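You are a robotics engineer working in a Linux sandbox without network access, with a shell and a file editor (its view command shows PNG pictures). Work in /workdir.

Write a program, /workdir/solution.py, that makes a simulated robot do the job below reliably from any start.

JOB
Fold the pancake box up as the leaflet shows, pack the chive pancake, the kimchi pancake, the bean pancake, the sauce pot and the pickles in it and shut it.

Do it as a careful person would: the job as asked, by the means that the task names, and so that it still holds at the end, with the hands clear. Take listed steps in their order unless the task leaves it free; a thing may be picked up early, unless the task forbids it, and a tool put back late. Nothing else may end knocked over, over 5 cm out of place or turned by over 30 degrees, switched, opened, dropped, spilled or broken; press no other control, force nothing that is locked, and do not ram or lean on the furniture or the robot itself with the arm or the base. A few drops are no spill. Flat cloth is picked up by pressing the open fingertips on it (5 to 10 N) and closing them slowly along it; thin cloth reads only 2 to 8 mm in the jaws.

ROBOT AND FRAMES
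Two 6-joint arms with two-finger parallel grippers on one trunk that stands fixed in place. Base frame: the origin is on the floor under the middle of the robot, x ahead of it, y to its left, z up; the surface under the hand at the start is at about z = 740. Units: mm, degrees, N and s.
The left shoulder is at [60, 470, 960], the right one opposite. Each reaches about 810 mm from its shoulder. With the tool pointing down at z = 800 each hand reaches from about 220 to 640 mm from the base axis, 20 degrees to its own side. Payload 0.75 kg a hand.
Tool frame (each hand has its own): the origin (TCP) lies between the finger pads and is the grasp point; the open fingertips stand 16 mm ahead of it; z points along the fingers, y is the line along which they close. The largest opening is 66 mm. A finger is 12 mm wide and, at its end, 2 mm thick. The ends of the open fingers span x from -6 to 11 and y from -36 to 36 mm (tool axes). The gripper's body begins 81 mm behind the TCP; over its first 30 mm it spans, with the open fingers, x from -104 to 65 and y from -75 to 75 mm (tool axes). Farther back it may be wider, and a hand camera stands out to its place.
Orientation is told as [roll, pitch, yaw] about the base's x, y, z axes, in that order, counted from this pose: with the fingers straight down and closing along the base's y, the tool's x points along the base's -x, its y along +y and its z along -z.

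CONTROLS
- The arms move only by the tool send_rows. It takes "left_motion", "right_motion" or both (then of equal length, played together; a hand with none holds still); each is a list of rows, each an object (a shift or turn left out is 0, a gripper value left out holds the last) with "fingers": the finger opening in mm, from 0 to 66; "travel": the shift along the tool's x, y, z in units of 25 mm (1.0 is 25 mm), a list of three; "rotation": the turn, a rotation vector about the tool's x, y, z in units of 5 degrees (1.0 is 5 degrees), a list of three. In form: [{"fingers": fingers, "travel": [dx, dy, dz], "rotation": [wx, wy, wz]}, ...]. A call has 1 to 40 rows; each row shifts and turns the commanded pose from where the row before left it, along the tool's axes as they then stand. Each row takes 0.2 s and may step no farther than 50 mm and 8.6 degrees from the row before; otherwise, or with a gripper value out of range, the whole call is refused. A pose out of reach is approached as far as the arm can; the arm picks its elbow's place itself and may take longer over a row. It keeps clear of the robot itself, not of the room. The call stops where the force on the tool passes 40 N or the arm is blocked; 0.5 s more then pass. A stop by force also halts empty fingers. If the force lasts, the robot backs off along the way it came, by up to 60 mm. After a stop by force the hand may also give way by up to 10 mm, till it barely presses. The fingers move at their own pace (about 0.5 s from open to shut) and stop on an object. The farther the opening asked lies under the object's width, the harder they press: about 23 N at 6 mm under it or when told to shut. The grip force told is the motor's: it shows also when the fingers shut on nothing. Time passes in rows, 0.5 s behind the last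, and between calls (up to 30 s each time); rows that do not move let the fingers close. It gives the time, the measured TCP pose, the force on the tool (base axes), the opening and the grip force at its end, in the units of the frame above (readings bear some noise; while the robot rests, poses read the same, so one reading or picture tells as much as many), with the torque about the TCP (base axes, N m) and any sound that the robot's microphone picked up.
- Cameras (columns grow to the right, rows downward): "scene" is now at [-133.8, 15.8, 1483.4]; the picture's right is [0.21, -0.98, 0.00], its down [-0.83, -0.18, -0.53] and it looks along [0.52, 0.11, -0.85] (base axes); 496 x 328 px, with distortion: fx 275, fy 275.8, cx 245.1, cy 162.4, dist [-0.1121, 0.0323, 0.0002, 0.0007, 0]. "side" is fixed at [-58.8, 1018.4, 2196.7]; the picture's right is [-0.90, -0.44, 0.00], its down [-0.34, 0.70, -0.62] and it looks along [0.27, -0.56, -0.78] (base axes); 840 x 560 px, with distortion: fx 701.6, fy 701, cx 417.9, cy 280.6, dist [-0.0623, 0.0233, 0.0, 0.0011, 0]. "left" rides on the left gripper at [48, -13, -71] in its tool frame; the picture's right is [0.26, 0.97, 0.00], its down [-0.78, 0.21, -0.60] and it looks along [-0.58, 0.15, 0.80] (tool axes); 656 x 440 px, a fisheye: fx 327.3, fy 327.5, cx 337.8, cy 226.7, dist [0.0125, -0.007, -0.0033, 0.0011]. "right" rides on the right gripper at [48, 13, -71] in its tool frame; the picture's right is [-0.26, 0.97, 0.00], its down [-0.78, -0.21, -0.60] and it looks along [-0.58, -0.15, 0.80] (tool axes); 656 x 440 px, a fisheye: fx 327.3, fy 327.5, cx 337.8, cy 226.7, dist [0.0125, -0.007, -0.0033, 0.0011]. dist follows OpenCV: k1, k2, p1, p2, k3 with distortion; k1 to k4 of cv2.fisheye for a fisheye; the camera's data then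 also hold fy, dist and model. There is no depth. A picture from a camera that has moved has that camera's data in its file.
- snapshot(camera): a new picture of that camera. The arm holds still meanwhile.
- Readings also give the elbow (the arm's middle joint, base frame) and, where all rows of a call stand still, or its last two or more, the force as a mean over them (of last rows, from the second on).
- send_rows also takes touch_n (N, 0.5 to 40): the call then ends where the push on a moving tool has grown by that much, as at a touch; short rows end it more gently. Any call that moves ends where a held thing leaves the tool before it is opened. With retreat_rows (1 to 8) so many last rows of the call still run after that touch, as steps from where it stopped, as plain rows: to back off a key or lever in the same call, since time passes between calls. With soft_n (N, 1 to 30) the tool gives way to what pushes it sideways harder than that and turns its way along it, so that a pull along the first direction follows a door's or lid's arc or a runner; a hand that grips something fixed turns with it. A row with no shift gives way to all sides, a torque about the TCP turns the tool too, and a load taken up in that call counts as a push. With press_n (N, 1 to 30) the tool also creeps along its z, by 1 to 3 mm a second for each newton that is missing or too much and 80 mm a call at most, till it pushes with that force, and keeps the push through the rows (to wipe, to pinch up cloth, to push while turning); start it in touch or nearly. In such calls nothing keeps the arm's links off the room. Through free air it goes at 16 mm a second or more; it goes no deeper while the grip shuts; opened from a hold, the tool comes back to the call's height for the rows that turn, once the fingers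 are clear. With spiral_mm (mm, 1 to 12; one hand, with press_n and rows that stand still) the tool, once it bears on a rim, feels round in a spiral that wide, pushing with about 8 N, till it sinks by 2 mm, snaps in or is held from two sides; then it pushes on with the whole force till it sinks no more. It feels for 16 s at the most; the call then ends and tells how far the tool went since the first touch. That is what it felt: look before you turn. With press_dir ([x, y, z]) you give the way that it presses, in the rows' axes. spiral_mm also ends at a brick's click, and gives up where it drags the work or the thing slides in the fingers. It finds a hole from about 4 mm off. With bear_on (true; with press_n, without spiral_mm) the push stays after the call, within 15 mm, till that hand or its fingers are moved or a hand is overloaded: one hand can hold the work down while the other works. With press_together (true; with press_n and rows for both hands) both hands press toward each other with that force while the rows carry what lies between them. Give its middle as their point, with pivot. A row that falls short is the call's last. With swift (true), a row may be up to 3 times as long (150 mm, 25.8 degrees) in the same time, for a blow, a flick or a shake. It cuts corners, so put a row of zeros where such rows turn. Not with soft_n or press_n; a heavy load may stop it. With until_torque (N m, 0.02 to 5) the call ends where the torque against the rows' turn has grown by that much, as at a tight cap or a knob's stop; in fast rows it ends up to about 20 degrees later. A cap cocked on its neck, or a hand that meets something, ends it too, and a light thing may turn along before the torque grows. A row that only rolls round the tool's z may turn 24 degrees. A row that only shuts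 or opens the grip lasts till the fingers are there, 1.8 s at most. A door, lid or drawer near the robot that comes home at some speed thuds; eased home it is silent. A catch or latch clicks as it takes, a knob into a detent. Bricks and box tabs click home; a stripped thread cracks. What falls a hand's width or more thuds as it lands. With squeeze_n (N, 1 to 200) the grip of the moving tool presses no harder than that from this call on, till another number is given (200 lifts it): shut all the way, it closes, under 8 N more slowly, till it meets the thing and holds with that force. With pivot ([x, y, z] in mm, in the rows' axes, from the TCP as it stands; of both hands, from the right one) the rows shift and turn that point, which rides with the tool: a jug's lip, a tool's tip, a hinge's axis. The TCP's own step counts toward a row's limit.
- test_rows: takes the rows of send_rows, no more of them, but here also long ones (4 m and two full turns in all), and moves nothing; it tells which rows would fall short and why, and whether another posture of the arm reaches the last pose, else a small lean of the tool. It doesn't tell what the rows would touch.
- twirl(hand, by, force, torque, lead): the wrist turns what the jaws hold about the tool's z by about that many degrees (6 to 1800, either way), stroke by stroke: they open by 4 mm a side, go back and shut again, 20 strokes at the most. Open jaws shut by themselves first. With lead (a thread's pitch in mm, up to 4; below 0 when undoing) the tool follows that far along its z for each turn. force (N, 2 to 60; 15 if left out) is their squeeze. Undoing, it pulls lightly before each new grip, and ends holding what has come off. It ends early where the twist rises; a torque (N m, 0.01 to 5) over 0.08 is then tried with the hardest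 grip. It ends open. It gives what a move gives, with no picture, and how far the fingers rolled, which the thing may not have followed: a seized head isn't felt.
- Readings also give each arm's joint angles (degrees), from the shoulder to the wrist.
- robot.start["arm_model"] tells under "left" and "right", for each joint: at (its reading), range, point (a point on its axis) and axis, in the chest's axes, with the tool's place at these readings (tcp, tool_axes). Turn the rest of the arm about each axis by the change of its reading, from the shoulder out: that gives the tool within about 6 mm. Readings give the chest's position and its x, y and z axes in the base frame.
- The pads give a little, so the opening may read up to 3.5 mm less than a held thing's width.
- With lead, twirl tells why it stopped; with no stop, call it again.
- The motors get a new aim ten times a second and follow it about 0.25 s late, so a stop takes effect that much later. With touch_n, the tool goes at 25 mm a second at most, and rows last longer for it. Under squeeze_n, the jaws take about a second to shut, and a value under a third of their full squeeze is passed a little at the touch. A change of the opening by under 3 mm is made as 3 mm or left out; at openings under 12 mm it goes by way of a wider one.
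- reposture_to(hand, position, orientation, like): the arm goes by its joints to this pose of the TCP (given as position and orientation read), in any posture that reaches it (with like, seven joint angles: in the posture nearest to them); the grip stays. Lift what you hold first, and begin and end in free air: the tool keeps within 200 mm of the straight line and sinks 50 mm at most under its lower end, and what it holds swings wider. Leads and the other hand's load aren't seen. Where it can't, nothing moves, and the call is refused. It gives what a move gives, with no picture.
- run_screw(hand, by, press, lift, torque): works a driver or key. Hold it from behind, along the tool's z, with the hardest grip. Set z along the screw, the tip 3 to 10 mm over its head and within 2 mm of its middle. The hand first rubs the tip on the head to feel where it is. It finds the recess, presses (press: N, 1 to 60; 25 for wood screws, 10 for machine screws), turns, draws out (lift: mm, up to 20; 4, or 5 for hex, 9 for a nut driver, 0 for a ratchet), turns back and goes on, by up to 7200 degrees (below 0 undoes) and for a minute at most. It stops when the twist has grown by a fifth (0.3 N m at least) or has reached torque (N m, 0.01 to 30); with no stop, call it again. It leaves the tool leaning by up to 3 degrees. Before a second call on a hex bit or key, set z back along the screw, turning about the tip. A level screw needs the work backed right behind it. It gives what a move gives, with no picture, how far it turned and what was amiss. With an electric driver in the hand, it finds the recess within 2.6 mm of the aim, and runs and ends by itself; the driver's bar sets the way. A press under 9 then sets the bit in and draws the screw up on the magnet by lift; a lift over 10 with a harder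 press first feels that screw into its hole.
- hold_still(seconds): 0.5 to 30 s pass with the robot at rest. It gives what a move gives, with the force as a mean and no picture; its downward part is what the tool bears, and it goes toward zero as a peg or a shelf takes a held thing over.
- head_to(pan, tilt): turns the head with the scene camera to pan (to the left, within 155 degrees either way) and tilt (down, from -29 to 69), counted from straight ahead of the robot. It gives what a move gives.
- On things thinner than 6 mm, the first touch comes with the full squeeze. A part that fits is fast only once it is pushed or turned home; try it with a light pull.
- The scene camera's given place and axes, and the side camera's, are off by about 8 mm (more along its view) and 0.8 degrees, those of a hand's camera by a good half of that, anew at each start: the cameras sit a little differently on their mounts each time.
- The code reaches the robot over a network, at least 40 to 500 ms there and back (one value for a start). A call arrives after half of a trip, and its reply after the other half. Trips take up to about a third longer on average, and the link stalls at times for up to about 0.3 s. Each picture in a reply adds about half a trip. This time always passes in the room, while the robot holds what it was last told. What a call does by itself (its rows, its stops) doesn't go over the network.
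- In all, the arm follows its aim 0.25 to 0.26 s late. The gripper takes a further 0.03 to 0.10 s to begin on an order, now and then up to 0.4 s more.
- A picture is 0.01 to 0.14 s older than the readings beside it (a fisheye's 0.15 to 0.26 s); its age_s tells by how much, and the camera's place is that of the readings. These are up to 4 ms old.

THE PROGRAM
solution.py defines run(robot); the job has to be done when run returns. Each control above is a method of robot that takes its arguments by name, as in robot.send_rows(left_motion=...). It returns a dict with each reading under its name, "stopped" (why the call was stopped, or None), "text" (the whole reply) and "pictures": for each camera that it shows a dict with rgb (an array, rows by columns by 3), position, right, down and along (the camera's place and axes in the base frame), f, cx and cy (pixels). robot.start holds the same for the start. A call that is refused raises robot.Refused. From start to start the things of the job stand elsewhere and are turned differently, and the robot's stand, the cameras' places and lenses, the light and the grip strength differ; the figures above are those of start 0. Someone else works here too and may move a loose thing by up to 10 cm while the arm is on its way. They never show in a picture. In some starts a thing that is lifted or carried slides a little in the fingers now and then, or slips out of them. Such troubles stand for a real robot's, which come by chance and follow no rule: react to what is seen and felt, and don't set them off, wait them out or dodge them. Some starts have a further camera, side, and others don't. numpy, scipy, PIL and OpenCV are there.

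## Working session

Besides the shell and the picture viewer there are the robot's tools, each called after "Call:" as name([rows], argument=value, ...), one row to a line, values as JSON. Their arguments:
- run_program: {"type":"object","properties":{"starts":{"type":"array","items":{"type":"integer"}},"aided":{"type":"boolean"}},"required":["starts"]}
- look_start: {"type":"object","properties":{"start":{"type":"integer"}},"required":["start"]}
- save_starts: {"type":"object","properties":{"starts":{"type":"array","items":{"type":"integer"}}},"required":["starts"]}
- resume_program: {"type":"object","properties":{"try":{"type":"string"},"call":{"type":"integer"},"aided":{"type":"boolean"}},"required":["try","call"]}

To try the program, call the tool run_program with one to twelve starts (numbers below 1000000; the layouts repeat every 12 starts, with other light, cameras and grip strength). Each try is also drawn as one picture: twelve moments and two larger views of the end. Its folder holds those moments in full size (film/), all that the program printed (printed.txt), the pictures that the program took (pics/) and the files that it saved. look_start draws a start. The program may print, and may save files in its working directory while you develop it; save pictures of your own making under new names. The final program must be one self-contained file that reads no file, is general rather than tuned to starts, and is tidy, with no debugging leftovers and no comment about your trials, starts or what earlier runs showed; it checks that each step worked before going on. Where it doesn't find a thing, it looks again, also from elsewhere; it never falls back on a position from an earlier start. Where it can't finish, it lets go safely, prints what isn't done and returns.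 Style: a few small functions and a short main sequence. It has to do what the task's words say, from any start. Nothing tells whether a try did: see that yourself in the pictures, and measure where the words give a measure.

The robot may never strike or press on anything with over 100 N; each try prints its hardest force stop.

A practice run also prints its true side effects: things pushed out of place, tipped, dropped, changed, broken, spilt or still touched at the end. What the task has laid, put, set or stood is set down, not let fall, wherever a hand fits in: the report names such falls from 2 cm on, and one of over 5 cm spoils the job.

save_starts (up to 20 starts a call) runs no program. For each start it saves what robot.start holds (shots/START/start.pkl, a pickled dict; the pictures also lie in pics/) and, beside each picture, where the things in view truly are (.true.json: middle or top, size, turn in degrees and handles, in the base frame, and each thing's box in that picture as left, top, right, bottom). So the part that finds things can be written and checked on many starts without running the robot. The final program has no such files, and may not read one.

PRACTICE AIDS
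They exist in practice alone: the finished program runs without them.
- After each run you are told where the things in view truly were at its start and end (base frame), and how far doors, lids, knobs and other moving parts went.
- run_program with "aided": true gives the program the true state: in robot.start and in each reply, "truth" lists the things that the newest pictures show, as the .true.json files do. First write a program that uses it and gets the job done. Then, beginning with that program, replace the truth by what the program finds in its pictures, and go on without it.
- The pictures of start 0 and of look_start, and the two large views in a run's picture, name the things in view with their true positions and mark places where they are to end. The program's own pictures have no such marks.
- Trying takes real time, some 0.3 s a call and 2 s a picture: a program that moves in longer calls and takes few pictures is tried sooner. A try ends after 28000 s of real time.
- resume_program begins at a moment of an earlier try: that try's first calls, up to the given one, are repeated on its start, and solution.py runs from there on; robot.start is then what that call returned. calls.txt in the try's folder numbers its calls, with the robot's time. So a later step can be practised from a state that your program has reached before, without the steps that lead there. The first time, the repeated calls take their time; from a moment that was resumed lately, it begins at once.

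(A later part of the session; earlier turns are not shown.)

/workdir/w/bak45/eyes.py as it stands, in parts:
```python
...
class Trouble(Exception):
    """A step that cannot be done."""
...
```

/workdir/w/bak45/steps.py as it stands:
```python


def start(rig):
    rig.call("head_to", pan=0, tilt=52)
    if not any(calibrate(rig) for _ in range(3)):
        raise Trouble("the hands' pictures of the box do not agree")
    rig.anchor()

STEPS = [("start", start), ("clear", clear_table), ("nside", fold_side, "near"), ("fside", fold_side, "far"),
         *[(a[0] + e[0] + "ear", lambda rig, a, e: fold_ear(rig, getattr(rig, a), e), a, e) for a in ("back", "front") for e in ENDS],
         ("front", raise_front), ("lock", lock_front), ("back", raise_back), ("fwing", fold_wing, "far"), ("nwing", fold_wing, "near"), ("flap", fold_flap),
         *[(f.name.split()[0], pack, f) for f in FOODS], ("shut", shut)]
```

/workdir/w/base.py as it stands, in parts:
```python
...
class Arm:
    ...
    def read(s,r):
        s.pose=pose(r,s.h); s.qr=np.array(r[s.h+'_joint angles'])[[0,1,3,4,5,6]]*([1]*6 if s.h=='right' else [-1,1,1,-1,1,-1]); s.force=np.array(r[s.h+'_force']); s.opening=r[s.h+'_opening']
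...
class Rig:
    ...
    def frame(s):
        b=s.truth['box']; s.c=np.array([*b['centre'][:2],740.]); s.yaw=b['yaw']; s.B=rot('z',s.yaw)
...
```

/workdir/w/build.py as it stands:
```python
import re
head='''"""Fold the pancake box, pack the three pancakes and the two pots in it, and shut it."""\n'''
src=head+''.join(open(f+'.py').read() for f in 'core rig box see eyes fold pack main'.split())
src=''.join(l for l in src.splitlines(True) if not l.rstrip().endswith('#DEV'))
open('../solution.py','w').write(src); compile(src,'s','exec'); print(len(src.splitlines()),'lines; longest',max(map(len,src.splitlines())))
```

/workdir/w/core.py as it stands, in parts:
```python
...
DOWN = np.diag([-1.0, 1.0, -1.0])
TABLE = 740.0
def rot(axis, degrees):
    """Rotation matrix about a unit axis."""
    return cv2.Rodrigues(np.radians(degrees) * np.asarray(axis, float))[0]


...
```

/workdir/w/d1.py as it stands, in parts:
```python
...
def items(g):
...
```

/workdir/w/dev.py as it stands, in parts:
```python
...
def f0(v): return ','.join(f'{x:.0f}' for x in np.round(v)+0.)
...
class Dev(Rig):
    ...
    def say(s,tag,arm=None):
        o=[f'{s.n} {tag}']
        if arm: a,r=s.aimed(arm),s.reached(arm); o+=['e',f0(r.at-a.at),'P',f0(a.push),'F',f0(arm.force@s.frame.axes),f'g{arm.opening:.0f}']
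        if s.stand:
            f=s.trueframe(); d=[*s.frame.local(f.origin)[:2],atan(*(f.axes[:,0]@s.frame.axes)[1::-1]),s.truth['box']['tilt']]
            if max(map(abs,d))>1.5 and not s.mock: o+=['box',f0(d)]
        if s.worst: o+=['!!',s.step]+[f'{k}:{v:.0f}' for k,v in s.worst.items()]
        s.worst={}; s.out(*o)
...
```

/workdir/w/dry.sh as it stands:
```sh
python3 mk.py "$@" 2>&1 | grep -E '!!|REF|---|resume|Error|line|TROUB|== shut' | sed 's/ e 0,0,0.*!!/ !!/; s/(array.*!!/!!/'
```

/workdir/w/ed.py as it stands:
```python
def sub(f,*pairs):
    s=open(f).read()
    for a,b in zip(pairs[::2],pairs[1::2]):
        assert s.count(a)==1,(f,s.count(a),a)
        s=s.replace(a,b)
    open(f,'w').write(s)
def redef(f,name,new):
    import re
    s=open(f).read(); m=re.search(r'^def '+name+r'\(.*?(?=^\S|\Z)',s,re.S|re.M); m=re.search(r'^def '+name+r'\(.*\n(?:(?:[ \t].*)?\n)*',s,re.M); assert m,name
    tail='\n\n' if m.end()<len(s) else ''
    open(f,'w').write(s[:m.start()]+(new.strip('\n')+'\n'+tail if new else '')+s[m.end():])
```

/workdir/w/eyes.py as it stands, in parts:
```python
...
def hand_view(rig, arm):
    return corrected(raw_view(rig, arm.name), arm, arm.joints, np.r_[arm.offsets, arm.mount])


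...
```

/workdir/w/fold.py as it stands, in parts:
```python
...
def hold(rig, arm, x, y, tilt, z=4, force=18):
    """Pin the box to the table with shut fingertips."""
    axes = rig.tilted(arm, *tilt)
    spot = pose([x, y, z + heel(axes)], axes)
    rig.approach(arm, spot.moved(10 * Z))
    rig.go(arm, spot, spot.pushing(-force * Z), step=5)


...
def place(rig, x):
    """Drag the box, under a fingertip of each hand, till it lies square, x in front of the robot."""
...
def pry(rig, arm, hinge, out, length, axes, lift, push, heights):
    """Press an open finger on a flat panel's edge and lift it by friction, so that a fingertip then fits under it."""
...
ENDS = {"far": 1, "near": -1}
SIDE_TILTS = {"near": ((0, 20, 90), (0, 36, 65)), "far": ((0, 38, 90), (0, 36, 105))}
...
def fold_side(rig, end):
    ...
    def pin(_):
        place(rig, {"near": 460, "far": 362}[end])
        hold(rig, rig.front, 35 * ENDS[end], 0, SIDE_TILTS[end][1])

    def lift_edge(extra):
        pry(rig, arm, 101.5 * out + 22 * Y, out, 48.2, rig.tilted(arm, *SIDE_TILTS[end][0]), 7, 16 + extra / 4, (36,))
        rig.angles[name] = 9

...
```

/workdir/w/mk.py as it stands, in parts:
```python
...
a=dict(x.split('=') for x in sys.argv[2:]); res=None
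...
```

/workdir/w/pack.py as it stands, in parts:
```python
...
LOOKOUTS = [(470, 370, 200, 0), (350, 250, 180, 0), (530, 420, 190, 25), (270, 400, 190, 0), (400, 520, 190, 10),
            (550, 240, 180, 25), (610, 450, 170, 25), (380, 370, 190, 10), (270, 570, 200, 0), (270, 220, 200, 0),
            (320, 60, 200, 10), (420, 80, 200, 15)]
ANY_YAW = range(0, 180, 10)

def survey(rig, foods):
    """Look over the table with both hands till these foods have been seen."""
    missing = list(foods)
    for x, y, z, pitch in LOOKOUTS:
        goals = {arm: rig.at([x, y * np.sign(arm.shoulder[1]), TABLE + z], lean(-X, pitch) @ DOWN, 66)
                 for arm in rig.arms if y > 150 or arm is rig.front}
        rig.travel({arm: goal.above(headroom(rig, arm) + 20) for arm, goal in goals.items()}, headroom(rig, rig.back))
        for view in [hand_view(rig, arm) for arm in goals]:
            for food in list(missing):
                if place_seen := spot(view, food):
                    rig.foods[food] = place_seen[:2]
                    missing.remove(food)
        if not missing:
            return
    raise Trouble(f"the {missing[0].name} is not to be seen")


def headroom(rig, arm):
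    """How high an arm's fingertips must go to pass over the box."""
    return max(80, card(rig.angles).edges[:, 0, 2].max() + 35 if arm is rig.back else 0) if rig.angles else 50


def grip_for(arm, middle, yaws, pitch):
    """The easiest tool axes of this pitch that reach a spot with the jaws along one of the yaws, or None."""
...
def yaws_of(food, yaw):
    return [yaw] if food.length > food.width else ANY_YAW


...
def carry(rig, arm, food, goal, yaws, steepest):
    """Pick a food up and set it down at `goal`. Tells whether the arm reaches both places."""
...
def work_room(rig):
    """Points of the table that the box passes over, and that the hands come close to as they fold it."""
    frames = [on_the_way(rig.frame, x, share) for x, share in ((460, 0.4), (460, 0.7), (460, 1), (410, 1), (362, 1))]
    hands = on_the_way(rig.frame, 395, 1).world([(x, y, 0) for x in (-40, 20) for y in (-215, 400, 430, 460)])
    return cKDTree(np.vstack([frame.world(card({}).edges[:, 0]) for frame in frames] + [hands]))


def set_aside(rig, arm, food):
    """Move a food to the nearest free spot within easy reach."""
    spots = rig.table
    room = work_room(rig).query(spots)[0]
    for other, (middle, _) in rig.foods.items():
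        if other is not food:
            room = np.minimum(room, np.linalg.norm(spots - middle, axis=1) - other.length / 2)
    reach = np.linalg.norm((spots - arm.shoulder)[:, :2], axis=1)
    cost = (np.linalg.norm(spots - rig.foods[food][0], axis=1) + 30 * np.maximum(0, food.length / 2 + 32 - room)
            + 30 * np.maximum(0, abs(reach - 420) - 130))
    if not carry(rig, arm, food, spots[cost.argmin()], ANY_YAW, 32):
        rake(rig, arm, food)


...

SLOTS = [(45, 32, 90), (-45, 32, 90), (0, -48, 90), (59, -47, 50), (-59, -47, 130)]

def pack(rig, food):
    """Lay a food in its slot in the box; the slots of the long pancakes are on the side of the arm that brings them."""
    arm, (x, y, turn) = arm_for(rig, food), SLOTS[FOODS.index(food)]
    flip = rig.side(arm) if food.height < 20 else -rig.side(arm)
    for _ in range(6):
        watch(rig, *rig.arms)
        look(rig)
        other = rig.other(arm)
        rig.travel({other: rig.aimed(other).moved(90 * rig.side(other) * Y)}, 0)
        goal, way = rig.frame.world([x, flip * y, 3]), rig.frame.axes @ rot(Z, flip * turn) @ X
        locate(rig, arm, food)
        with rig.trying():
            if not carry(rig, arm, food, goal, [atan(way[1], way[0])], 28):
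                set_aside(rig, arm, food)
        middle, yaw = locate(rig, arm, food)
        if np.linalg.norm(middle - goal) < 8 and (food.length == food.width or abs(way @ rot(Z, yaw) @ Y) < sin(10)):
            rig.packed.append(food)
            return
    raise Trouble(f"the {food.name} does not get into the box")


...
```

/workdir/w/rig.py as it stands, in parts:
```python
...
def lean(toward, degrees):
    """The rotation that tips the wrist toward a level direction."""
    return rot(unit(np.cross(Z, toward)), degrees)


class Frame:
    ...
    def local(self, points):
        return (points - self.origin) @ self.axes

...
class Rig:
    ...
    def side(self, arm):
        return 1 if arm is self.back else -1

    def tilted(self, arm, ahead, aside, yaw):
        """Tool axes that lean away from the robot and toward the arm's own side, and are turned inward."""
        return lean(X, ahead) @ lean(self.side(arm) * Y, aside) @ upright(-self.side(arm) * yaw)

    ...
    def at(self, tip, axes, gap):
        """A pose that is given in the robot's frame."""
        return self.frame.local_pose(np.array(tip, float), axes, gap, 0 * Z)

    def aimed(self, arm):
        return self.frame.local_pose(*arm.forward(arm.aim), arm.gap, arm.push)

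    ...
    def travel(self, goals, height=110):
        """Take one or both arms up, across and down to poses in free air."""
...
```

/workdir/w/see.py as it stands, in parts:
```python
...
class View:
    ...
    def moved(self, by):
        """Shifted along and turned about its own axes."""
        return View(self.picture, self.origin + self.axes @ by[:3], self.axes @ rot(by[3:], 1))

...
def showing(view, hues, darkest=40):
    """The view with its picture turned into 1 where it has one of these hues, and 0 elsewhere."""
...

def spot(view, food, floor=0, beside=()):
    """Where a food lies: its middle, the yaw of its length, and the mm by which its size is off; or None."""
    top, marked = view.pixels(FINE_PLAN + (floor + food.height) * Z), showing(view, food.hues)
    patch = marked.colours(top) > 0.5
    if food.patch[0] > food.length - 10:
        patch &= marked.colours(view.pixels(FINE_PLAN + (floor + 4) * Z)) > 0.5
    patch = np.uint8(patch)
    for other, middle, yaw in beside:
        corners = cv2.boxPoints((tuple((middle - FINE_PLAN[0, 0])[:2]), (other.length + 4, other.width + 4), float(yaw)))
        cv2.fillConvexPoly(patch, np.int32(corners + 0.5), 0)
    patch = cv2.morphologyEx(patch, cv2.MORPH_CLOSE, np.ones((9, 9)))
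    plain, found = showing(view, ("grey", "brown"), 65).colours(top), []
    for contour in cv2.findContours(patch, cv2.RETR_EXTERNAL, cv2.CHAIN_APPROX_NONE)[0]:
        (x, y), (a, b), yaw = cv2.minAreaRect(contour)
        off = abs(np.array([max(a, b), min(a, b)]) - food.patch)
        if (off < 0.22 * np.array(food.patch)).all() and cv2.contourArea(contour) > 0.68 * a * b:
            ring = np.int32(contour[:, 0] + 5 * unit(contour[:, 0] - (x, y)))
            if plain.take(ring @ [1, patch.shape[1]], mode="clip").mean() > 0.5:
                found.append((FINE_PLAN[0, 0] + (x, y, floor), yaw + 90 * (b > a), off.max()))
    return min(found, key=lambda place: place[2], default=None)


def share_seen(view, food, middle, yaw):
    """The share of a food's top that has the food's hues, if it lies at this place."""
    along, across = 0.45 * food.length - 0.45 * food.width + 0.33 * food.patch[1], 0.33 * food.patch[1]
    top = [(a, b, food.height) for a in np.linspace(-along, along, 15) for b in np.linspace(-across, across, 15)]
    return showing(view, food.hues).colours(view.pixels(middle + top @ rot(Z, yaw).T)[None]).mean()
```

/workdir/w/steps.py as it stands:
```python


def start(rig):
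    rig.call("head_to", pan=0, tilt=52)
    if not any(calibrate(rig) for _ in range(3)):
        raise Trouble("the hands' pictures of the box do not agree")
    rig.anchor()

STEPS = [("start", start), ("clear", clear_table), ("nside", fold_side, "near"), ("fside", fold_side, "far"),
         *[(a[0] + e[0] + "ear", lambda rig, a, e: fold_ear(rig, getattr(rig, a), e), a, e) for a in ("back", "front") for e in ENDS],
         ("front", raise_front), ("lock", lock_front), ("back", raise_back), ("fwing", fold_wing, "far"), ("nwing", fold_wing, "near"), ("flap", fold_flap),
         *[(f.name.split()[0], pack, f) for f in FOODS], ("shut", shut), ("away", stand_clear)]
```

```bash
cd /workdir/w; export OMP_NUM_THREADS=1; python3 - <<'E'
from ed import *
sub('see.py','def spot(view, food, floor=0, beside=()):\n    """Where a food lies: its middle, the yaw of its length, and the mm by which its size is off; or None."""',
 'def spots(view, food, floor=0, beside=()):\n    """Where a food seems to lie: each a middle, the yaw of its length, and the mm by which its size is off."""',
 'showing(view, ("grey", "brown"), 65)','showing(view, ("grey", "brown"), 42 if floor else 62)',
 '    return min(found, key=lambda place: place[2], default=None)','    return sorted(found, key=lambda place: place[2])')
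redef('pack.py','survey','''def survey(rig, foods):
    """Look over the table with both hands till these foods have been seen."""
    missing = list(foods)
    for x, y, z, pitch in LOOKOUTS:
        goals = {arm: rig.at([x, y * np.sign(arm.shoulder[1]), TABLE + z], lean(-X, pitch) @ DOWN, 66)
                 for arm in rig.arms if y > 150 or arm is rig.front}
        rig.travel({arm: goal.above(headroom(rig, arm) + 20) for arm, goal in goals.items()}, headroom(rig, rig.back))
        for view in [hand_view(rig, arm) for arm in goals]:
            for food in list(missing):
                if seen := spots(view, food):
                    rig.foods[food] = seen[0][:2]
                    missing.remove(food)
        if y < 150:
            make_way(rig, rig.front, 170)
        if not missing:
            return
    raise Trouble(f"the {missing[0].name} is not to be seen")


def make_way(rig, arm, distance):
    rig.travel({arm: rig.aimed(arm).moved(distance * rig.side(arm) * Y)}, 0)
''')
redef('pack.py','locate','''def look_down(rig, arm, food, aside):
    """A hand's view from close above the place where a food was last seen."""
    middle, yaw = rig.foods[food]
    grips = (grip_for(arm, middle, yaws, pitch) for yaws in (yaws_of(food, yaw), ANY_YAW) for pitch in range(0, 49, 8))
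    axes = next((axes for axes in grips if axes is not None), None)
    if axes is None:
        raise Trouble(f"the {food.name} lies out of reach")
    above = rig.at(middle + 95 * Z + axes @ [22, aside, 0] - 40 * axes[:, 2] * [1, 1, 0], axes, 66)
    far = np.linalg.norm((above.at - rig.aimed(arm).at)[:2]) > 70
    rig.travel({arm: above}, headroom(rig, arm) if far else 80)
    return hand_view(rig, arm)


def locate(rig, arm, food):
    """Find a food from close above; if it has gone, search the table for it."""
    for aside, most_off in ((0, 5), (0, 6), (30, 7), (-30, 9), (15, 11), (-15, 20)):
        (middle, yaw), view = rig.foods[food], look_down(rig, arm, food, aside)
        beside = [(other, *rig.foods[other]) for other in rig.packed if other.length > other.width]
        seen = spots(view, food, 3 * (abs(rig.frame.local(middle)) < 100).all(), beside)
        near = [place for place in seen if np.linalg.norm(place[0] - middle) < 25]
        share = share_seen(view, food, middle, yaw)
        rig.say(f'locate {food.name} {share:.2f} {[(f0(p[0] - middle), round(float(p[2]), 1)) for p in seen]}')  #DEV
        if near:
            rig.foods[food] = near[0][:2]
            if near[0][2] < most_off:
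                return near[0][:2]
        elif seen and share < 0.55:
            rig.foods[food] = seen[0][:2]
        elif aside and share < 0.2:
            survey(rig, [food])
    if share < 0.55:
        raise Trouble(f"the {food.name} is not to be seen clearly")
    return middle, yaw
''')
sub('pack.py','''SLOTS = [(45, 32, 90), (-45, 32, 90), (0, -48, 90), (59, -47, 50), (-59, -47, 130)]''','''SLOTS = [(45, 32, 90), (-45, 32, 90), (0, -50, 90), (59, -53, 50), (-61, -52, 130)]''',
'''    spots = rig.table
    room = work_room(rig).query(spots)[0]
    for other, (middle, _) in rig.foods.items():
        if other is not food:
            room = np.minimum(room, np.linalg.norm(spots - middle, axis=1) - other.length / 2)
    reach = np.linalg.norm((spots - arm.shoulder)[:, :2], axis=1)
    cost = (np.linalg.norm(spots - rig.foods[food][0], axis=1) + 30 * np.maximum(0, food.length / 2 + 32 - room)
            + 30 * np.maximum(0, abs(reach - 420) - 130))
    if not carry(rig, arm, food, spots[cost.argmin()], ANY_YAW, 32):''','''    room = work_room(rig).query(rig.table)[0]
    for other, (middle, _) in rig.foods.items():
        if other is not food:
            room = np.minimum(room, np.linalg.norm(rig.table - middle, axis=1) - other.length / 2)
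    reach = np.linalg.norm((rig.table - arm.shoulder)[:, :2], axis=1)
    cost = (np.linalg.norm(rig.table - rig.foods[food][0], axis=1) + 30 * np.maximum(0, food.length / 2 + 32 - room)
            + 30 * np.maximum(0, abs(reach - 420) - 130))
    if not carry(rig, arm, food, rig.table[cost.argmin()], ANY_YAW, 32):''',
'''        other = rig.other(arm)
        rig.travel({other: rig.aimed(other).moved(90 * rig.side(other) * Y)}, 0)
''','''        make_way(rig, rig.other(arm), 90)
''')
sub('fold.py','''        hold(rig, rig.front, 35 * ENDS[end], 0, SIDE_TILTS[end][1])''','''        hold(rig, rig.front, 35 * ENDS[end], -6, SIDE_TILTS[end][1])''',
'''        pry(rig, arm, 101.5 * out + 22 * Y, out, 48.2, rig.tilted(arm, *SIDE_TILTS[end][0]), 7, 16 + extra / 4, (36,))''',
'''        corner_first = rot(Z, (10 + extra / 2) * ENDS[end]) @ rig.tilted(arm, *SIDE_TILTS[end][0])
        pry(rig, arm, 101.5 * out + 22 * Y, out, 48.2, corner_first, 8.7, 13.5, (36,))''')
E
grep -n "spot(" *.py | grep -v "^t\|^x"; grep -n "spots" fold.py eyes.py see.py | head -20; sh dry.sh steps.py dry=0,7 | grep '!!' | cut -c1-150 | head -30
```

```text
lv.py:10:        if (r:=spot(k['view'],f)) and z<760: o.append(f'{n}:{np.linalg.norm((r[0]-c)[:2]):.0f}/{r[2]:.0f}')
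mk.py:31:    def spot(g,food,floor=0,beside=0):
fold.py:45:    spots = {rig.front: pose([0, -45, 3.5], rig.tilted(rig.front, -8, 15, 0)),
fold.py:55:        rig.travel({arm: spot.above(15) for arm, spot in spots.items()})
fold.py:56:        rig.play({arm: rig.line(arm, [spot, spot.pushing(-13 * Z)], 4) for arm, spot in spots.items()})
fold.py:57:        plans = {arm: [] for arm in spots}
fold.py:60:            for arm, spot in spots.items():
see.py:135:    spots = at[:, None] + steps[:, None] * normals[:, None]
see.py:136:    colours = np.mean([view.colours(spots + k * normals[:, None, ::-1] * [1, -1]) for k in range(-2, 3)], 0)
see.py:242:def spots(view, food, floor=0, beside=()):
```

```bash
cd /workdir/w; export OMP_NUM_THREADS=1; sed -i 's/def spots(/def sightings(/' see.py; sed -i 's/ spots(view/ sightings(view/' pack.py; sed -n 25,45p mk.py
```

```text
            return dict(s.r,heard='click'*int(min(a.push[2] for a in s.rig.arms)<-25))
        def reposture_to(s,hand,position,orientation,like):
            return dict(s.r)
        def __getattr__(s,n): return lambda **k:dict(s.r)
    def calibrate(g):
        S.head_view(g); b=g.truth['box']; g.frame=S.Frame(b['centre'],S.rot(S.Z,b['yaw'])@S.Y); g.table=S.PLAN[(abs(S.PLAN[...,0]-445)<150)&(abs(S.PLAN[...,1])<560)]; return True
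    def spot(g,food,floor=0,beside=0):
        t=g.truth[S.SHORT(food.name)]
        if g.step=='clear' and g.n<13+int(a.get('long',0)): return None
        return (*g.foods.get(food,(np.array([*t['centre'][:2],740.]),t['yaw'])),0)
    S.share_seen=lambda *a:1; S.examine=lambda *a:99; S.calibrate=calibrate; S.spot=spot; S.hand_view=lambda g,arm:g; S.raw_view=lambda g,c:S.View({},S.X,S.DOWN)
    for i in eval('np.r_['+a['dry']+']'): print('--- start',i); S.run(Mock(i))
```

```bash
cd /workdir/w; export OMP_NUM_THREADS=1; grep -n "sightings" see.py pack.py mk.py; python3 - <<'E'
from ed import *
if 'sightings' not in open('mk.py').read():
    sub('mk.py',"int(a.get('long',0)): return None","int(a.get('long',0)): return []","return (*g.foods.get(food,(np.array([*t['centre'][:2],740.]),t['yaw'])),0)","return [(*g.foods.get(food,(np.array([*t['centre'][:2],740.]),t['yaw'])),0)]","S.spot=spot","S.sightings=spot")
E
sh dry.sh steps.py dry=0,7 > /tmp/d.txt 2>&1; grep '!!' /tmp/d.txt | sed 's/ e .*!!//;s/[0-9. ]*!!//' | cut -c1-100 | tr '\n' '|'; tail -2 /tmp/d.txt;  sh dry.sh steps.py dry=0,7 long=52 until=clear | grep '!!' | cut -c1-120
```

```text
see.py:242:def sightings(view, food, floor=0, beside=()):
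pack.py:20:                if seen := sightings(view, food):
pack.py:72:        seen = sightings(view, food, 3 * (abs(rig.frame.local(middle)) < 100).all(), beside)
37 holding clear Bleaf:-8|57 in nside hands:19|58 lift nside hands:20|61 look nside hands:20|64 arc nside Bplat:43|82 in fside hands:22|86 look fside hands:24|151 held fnear hands:22|153 unprop fnear hands:25|176 tap lock Fcard:7|198 press lock hands:23|205 look back hands:17|221 grip fwing Breach:5 Bleaf:7|222 twist fwing Bleaf:7 Bcard:5|227 look fwing Bcard:5|233 squeeze fwing Bcard:2|237 look fwing Bcard:2|242 twist nwing Bcard:5|247 look nwing Bcard:5|253 squeeze nwing Bcard:8|257 look nwing Bcard:9|262 twist flap Bcard:2|267 look flap Bcard:2|290 look kimchi Freach:7|339 holding sauce Breach:0|348 look pickles Breach:3|359 holding pickles Breach:12|375 at shut Bcard:1|382 fork shut hands:20|384 push shut hands:24|391 look shut Freach:3|31 there clear Bleaf:-40|32 down clear Bleaf:-50|33 grip clear Bleaf:-50|34 holding clear Bleaf:-48|37 holding clear Bleaf:-39|45 place nside Freach:5|49 drag nside Freach:8|57 in nside hands:19|58 lift nside hands:20|61 look nside hands:20|64 arc nside Bplat:43|82 in fside hands:22|86 look fside hands:24|151 held fnear hands:22|153 unprop fnear hands:25|176 tap lock Fcard:7|198 press lock hands:23|205 look back hands:17|221 grip fwing Breach:5 Bleaf:7|222 twist fwing Bleaf:7 Bcard:5|227 look fwing Bcard:5|233 squeeze fwing Bcard:2|237 look fwing Bcard:2|242 twist nwing Bcard:5|247 look nwing Bcard:5|253 squeeze nwing Bcard:8|257 look nwing Bcard:9|262 twist flap Bcard:2|267 look flap Bcard:2|282 holding chive Breach:-2|291 look kimchi Breach:7|322 holding bean Breach:-2|333 locate sauce pot 1.00 [('0,0,0', 0.0)] sauce Fleaf:-20|335 there sauce Fleaf:-101|336 down sauce Fleaf:-111|337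 grip sauce Fleaf:-100|338 holding sauce Fleaf:-98|341 holding sauce Fleaf:-88|354 there sauce Fleaf:-19|355 down sauce Fleaf:-29|356 grip sauce Fleaf:-29|357 holding sauce Fleaf:-27|360 holding sauce Fleaf:-18|369 look pickles Freach:3|395 at shut Bcard:1|402 fork shut hands:20|404 push shut hands:24|411 look shut Freach:3|411 look !! shut Freach:3
413 == shut t=1840
```

```bash
cd /workdir/w
python3 build.py; cp ../solution.py bak60/final_v2.py; python3 mk.py steps.py
```

```text
1565 lines; longest 134
```

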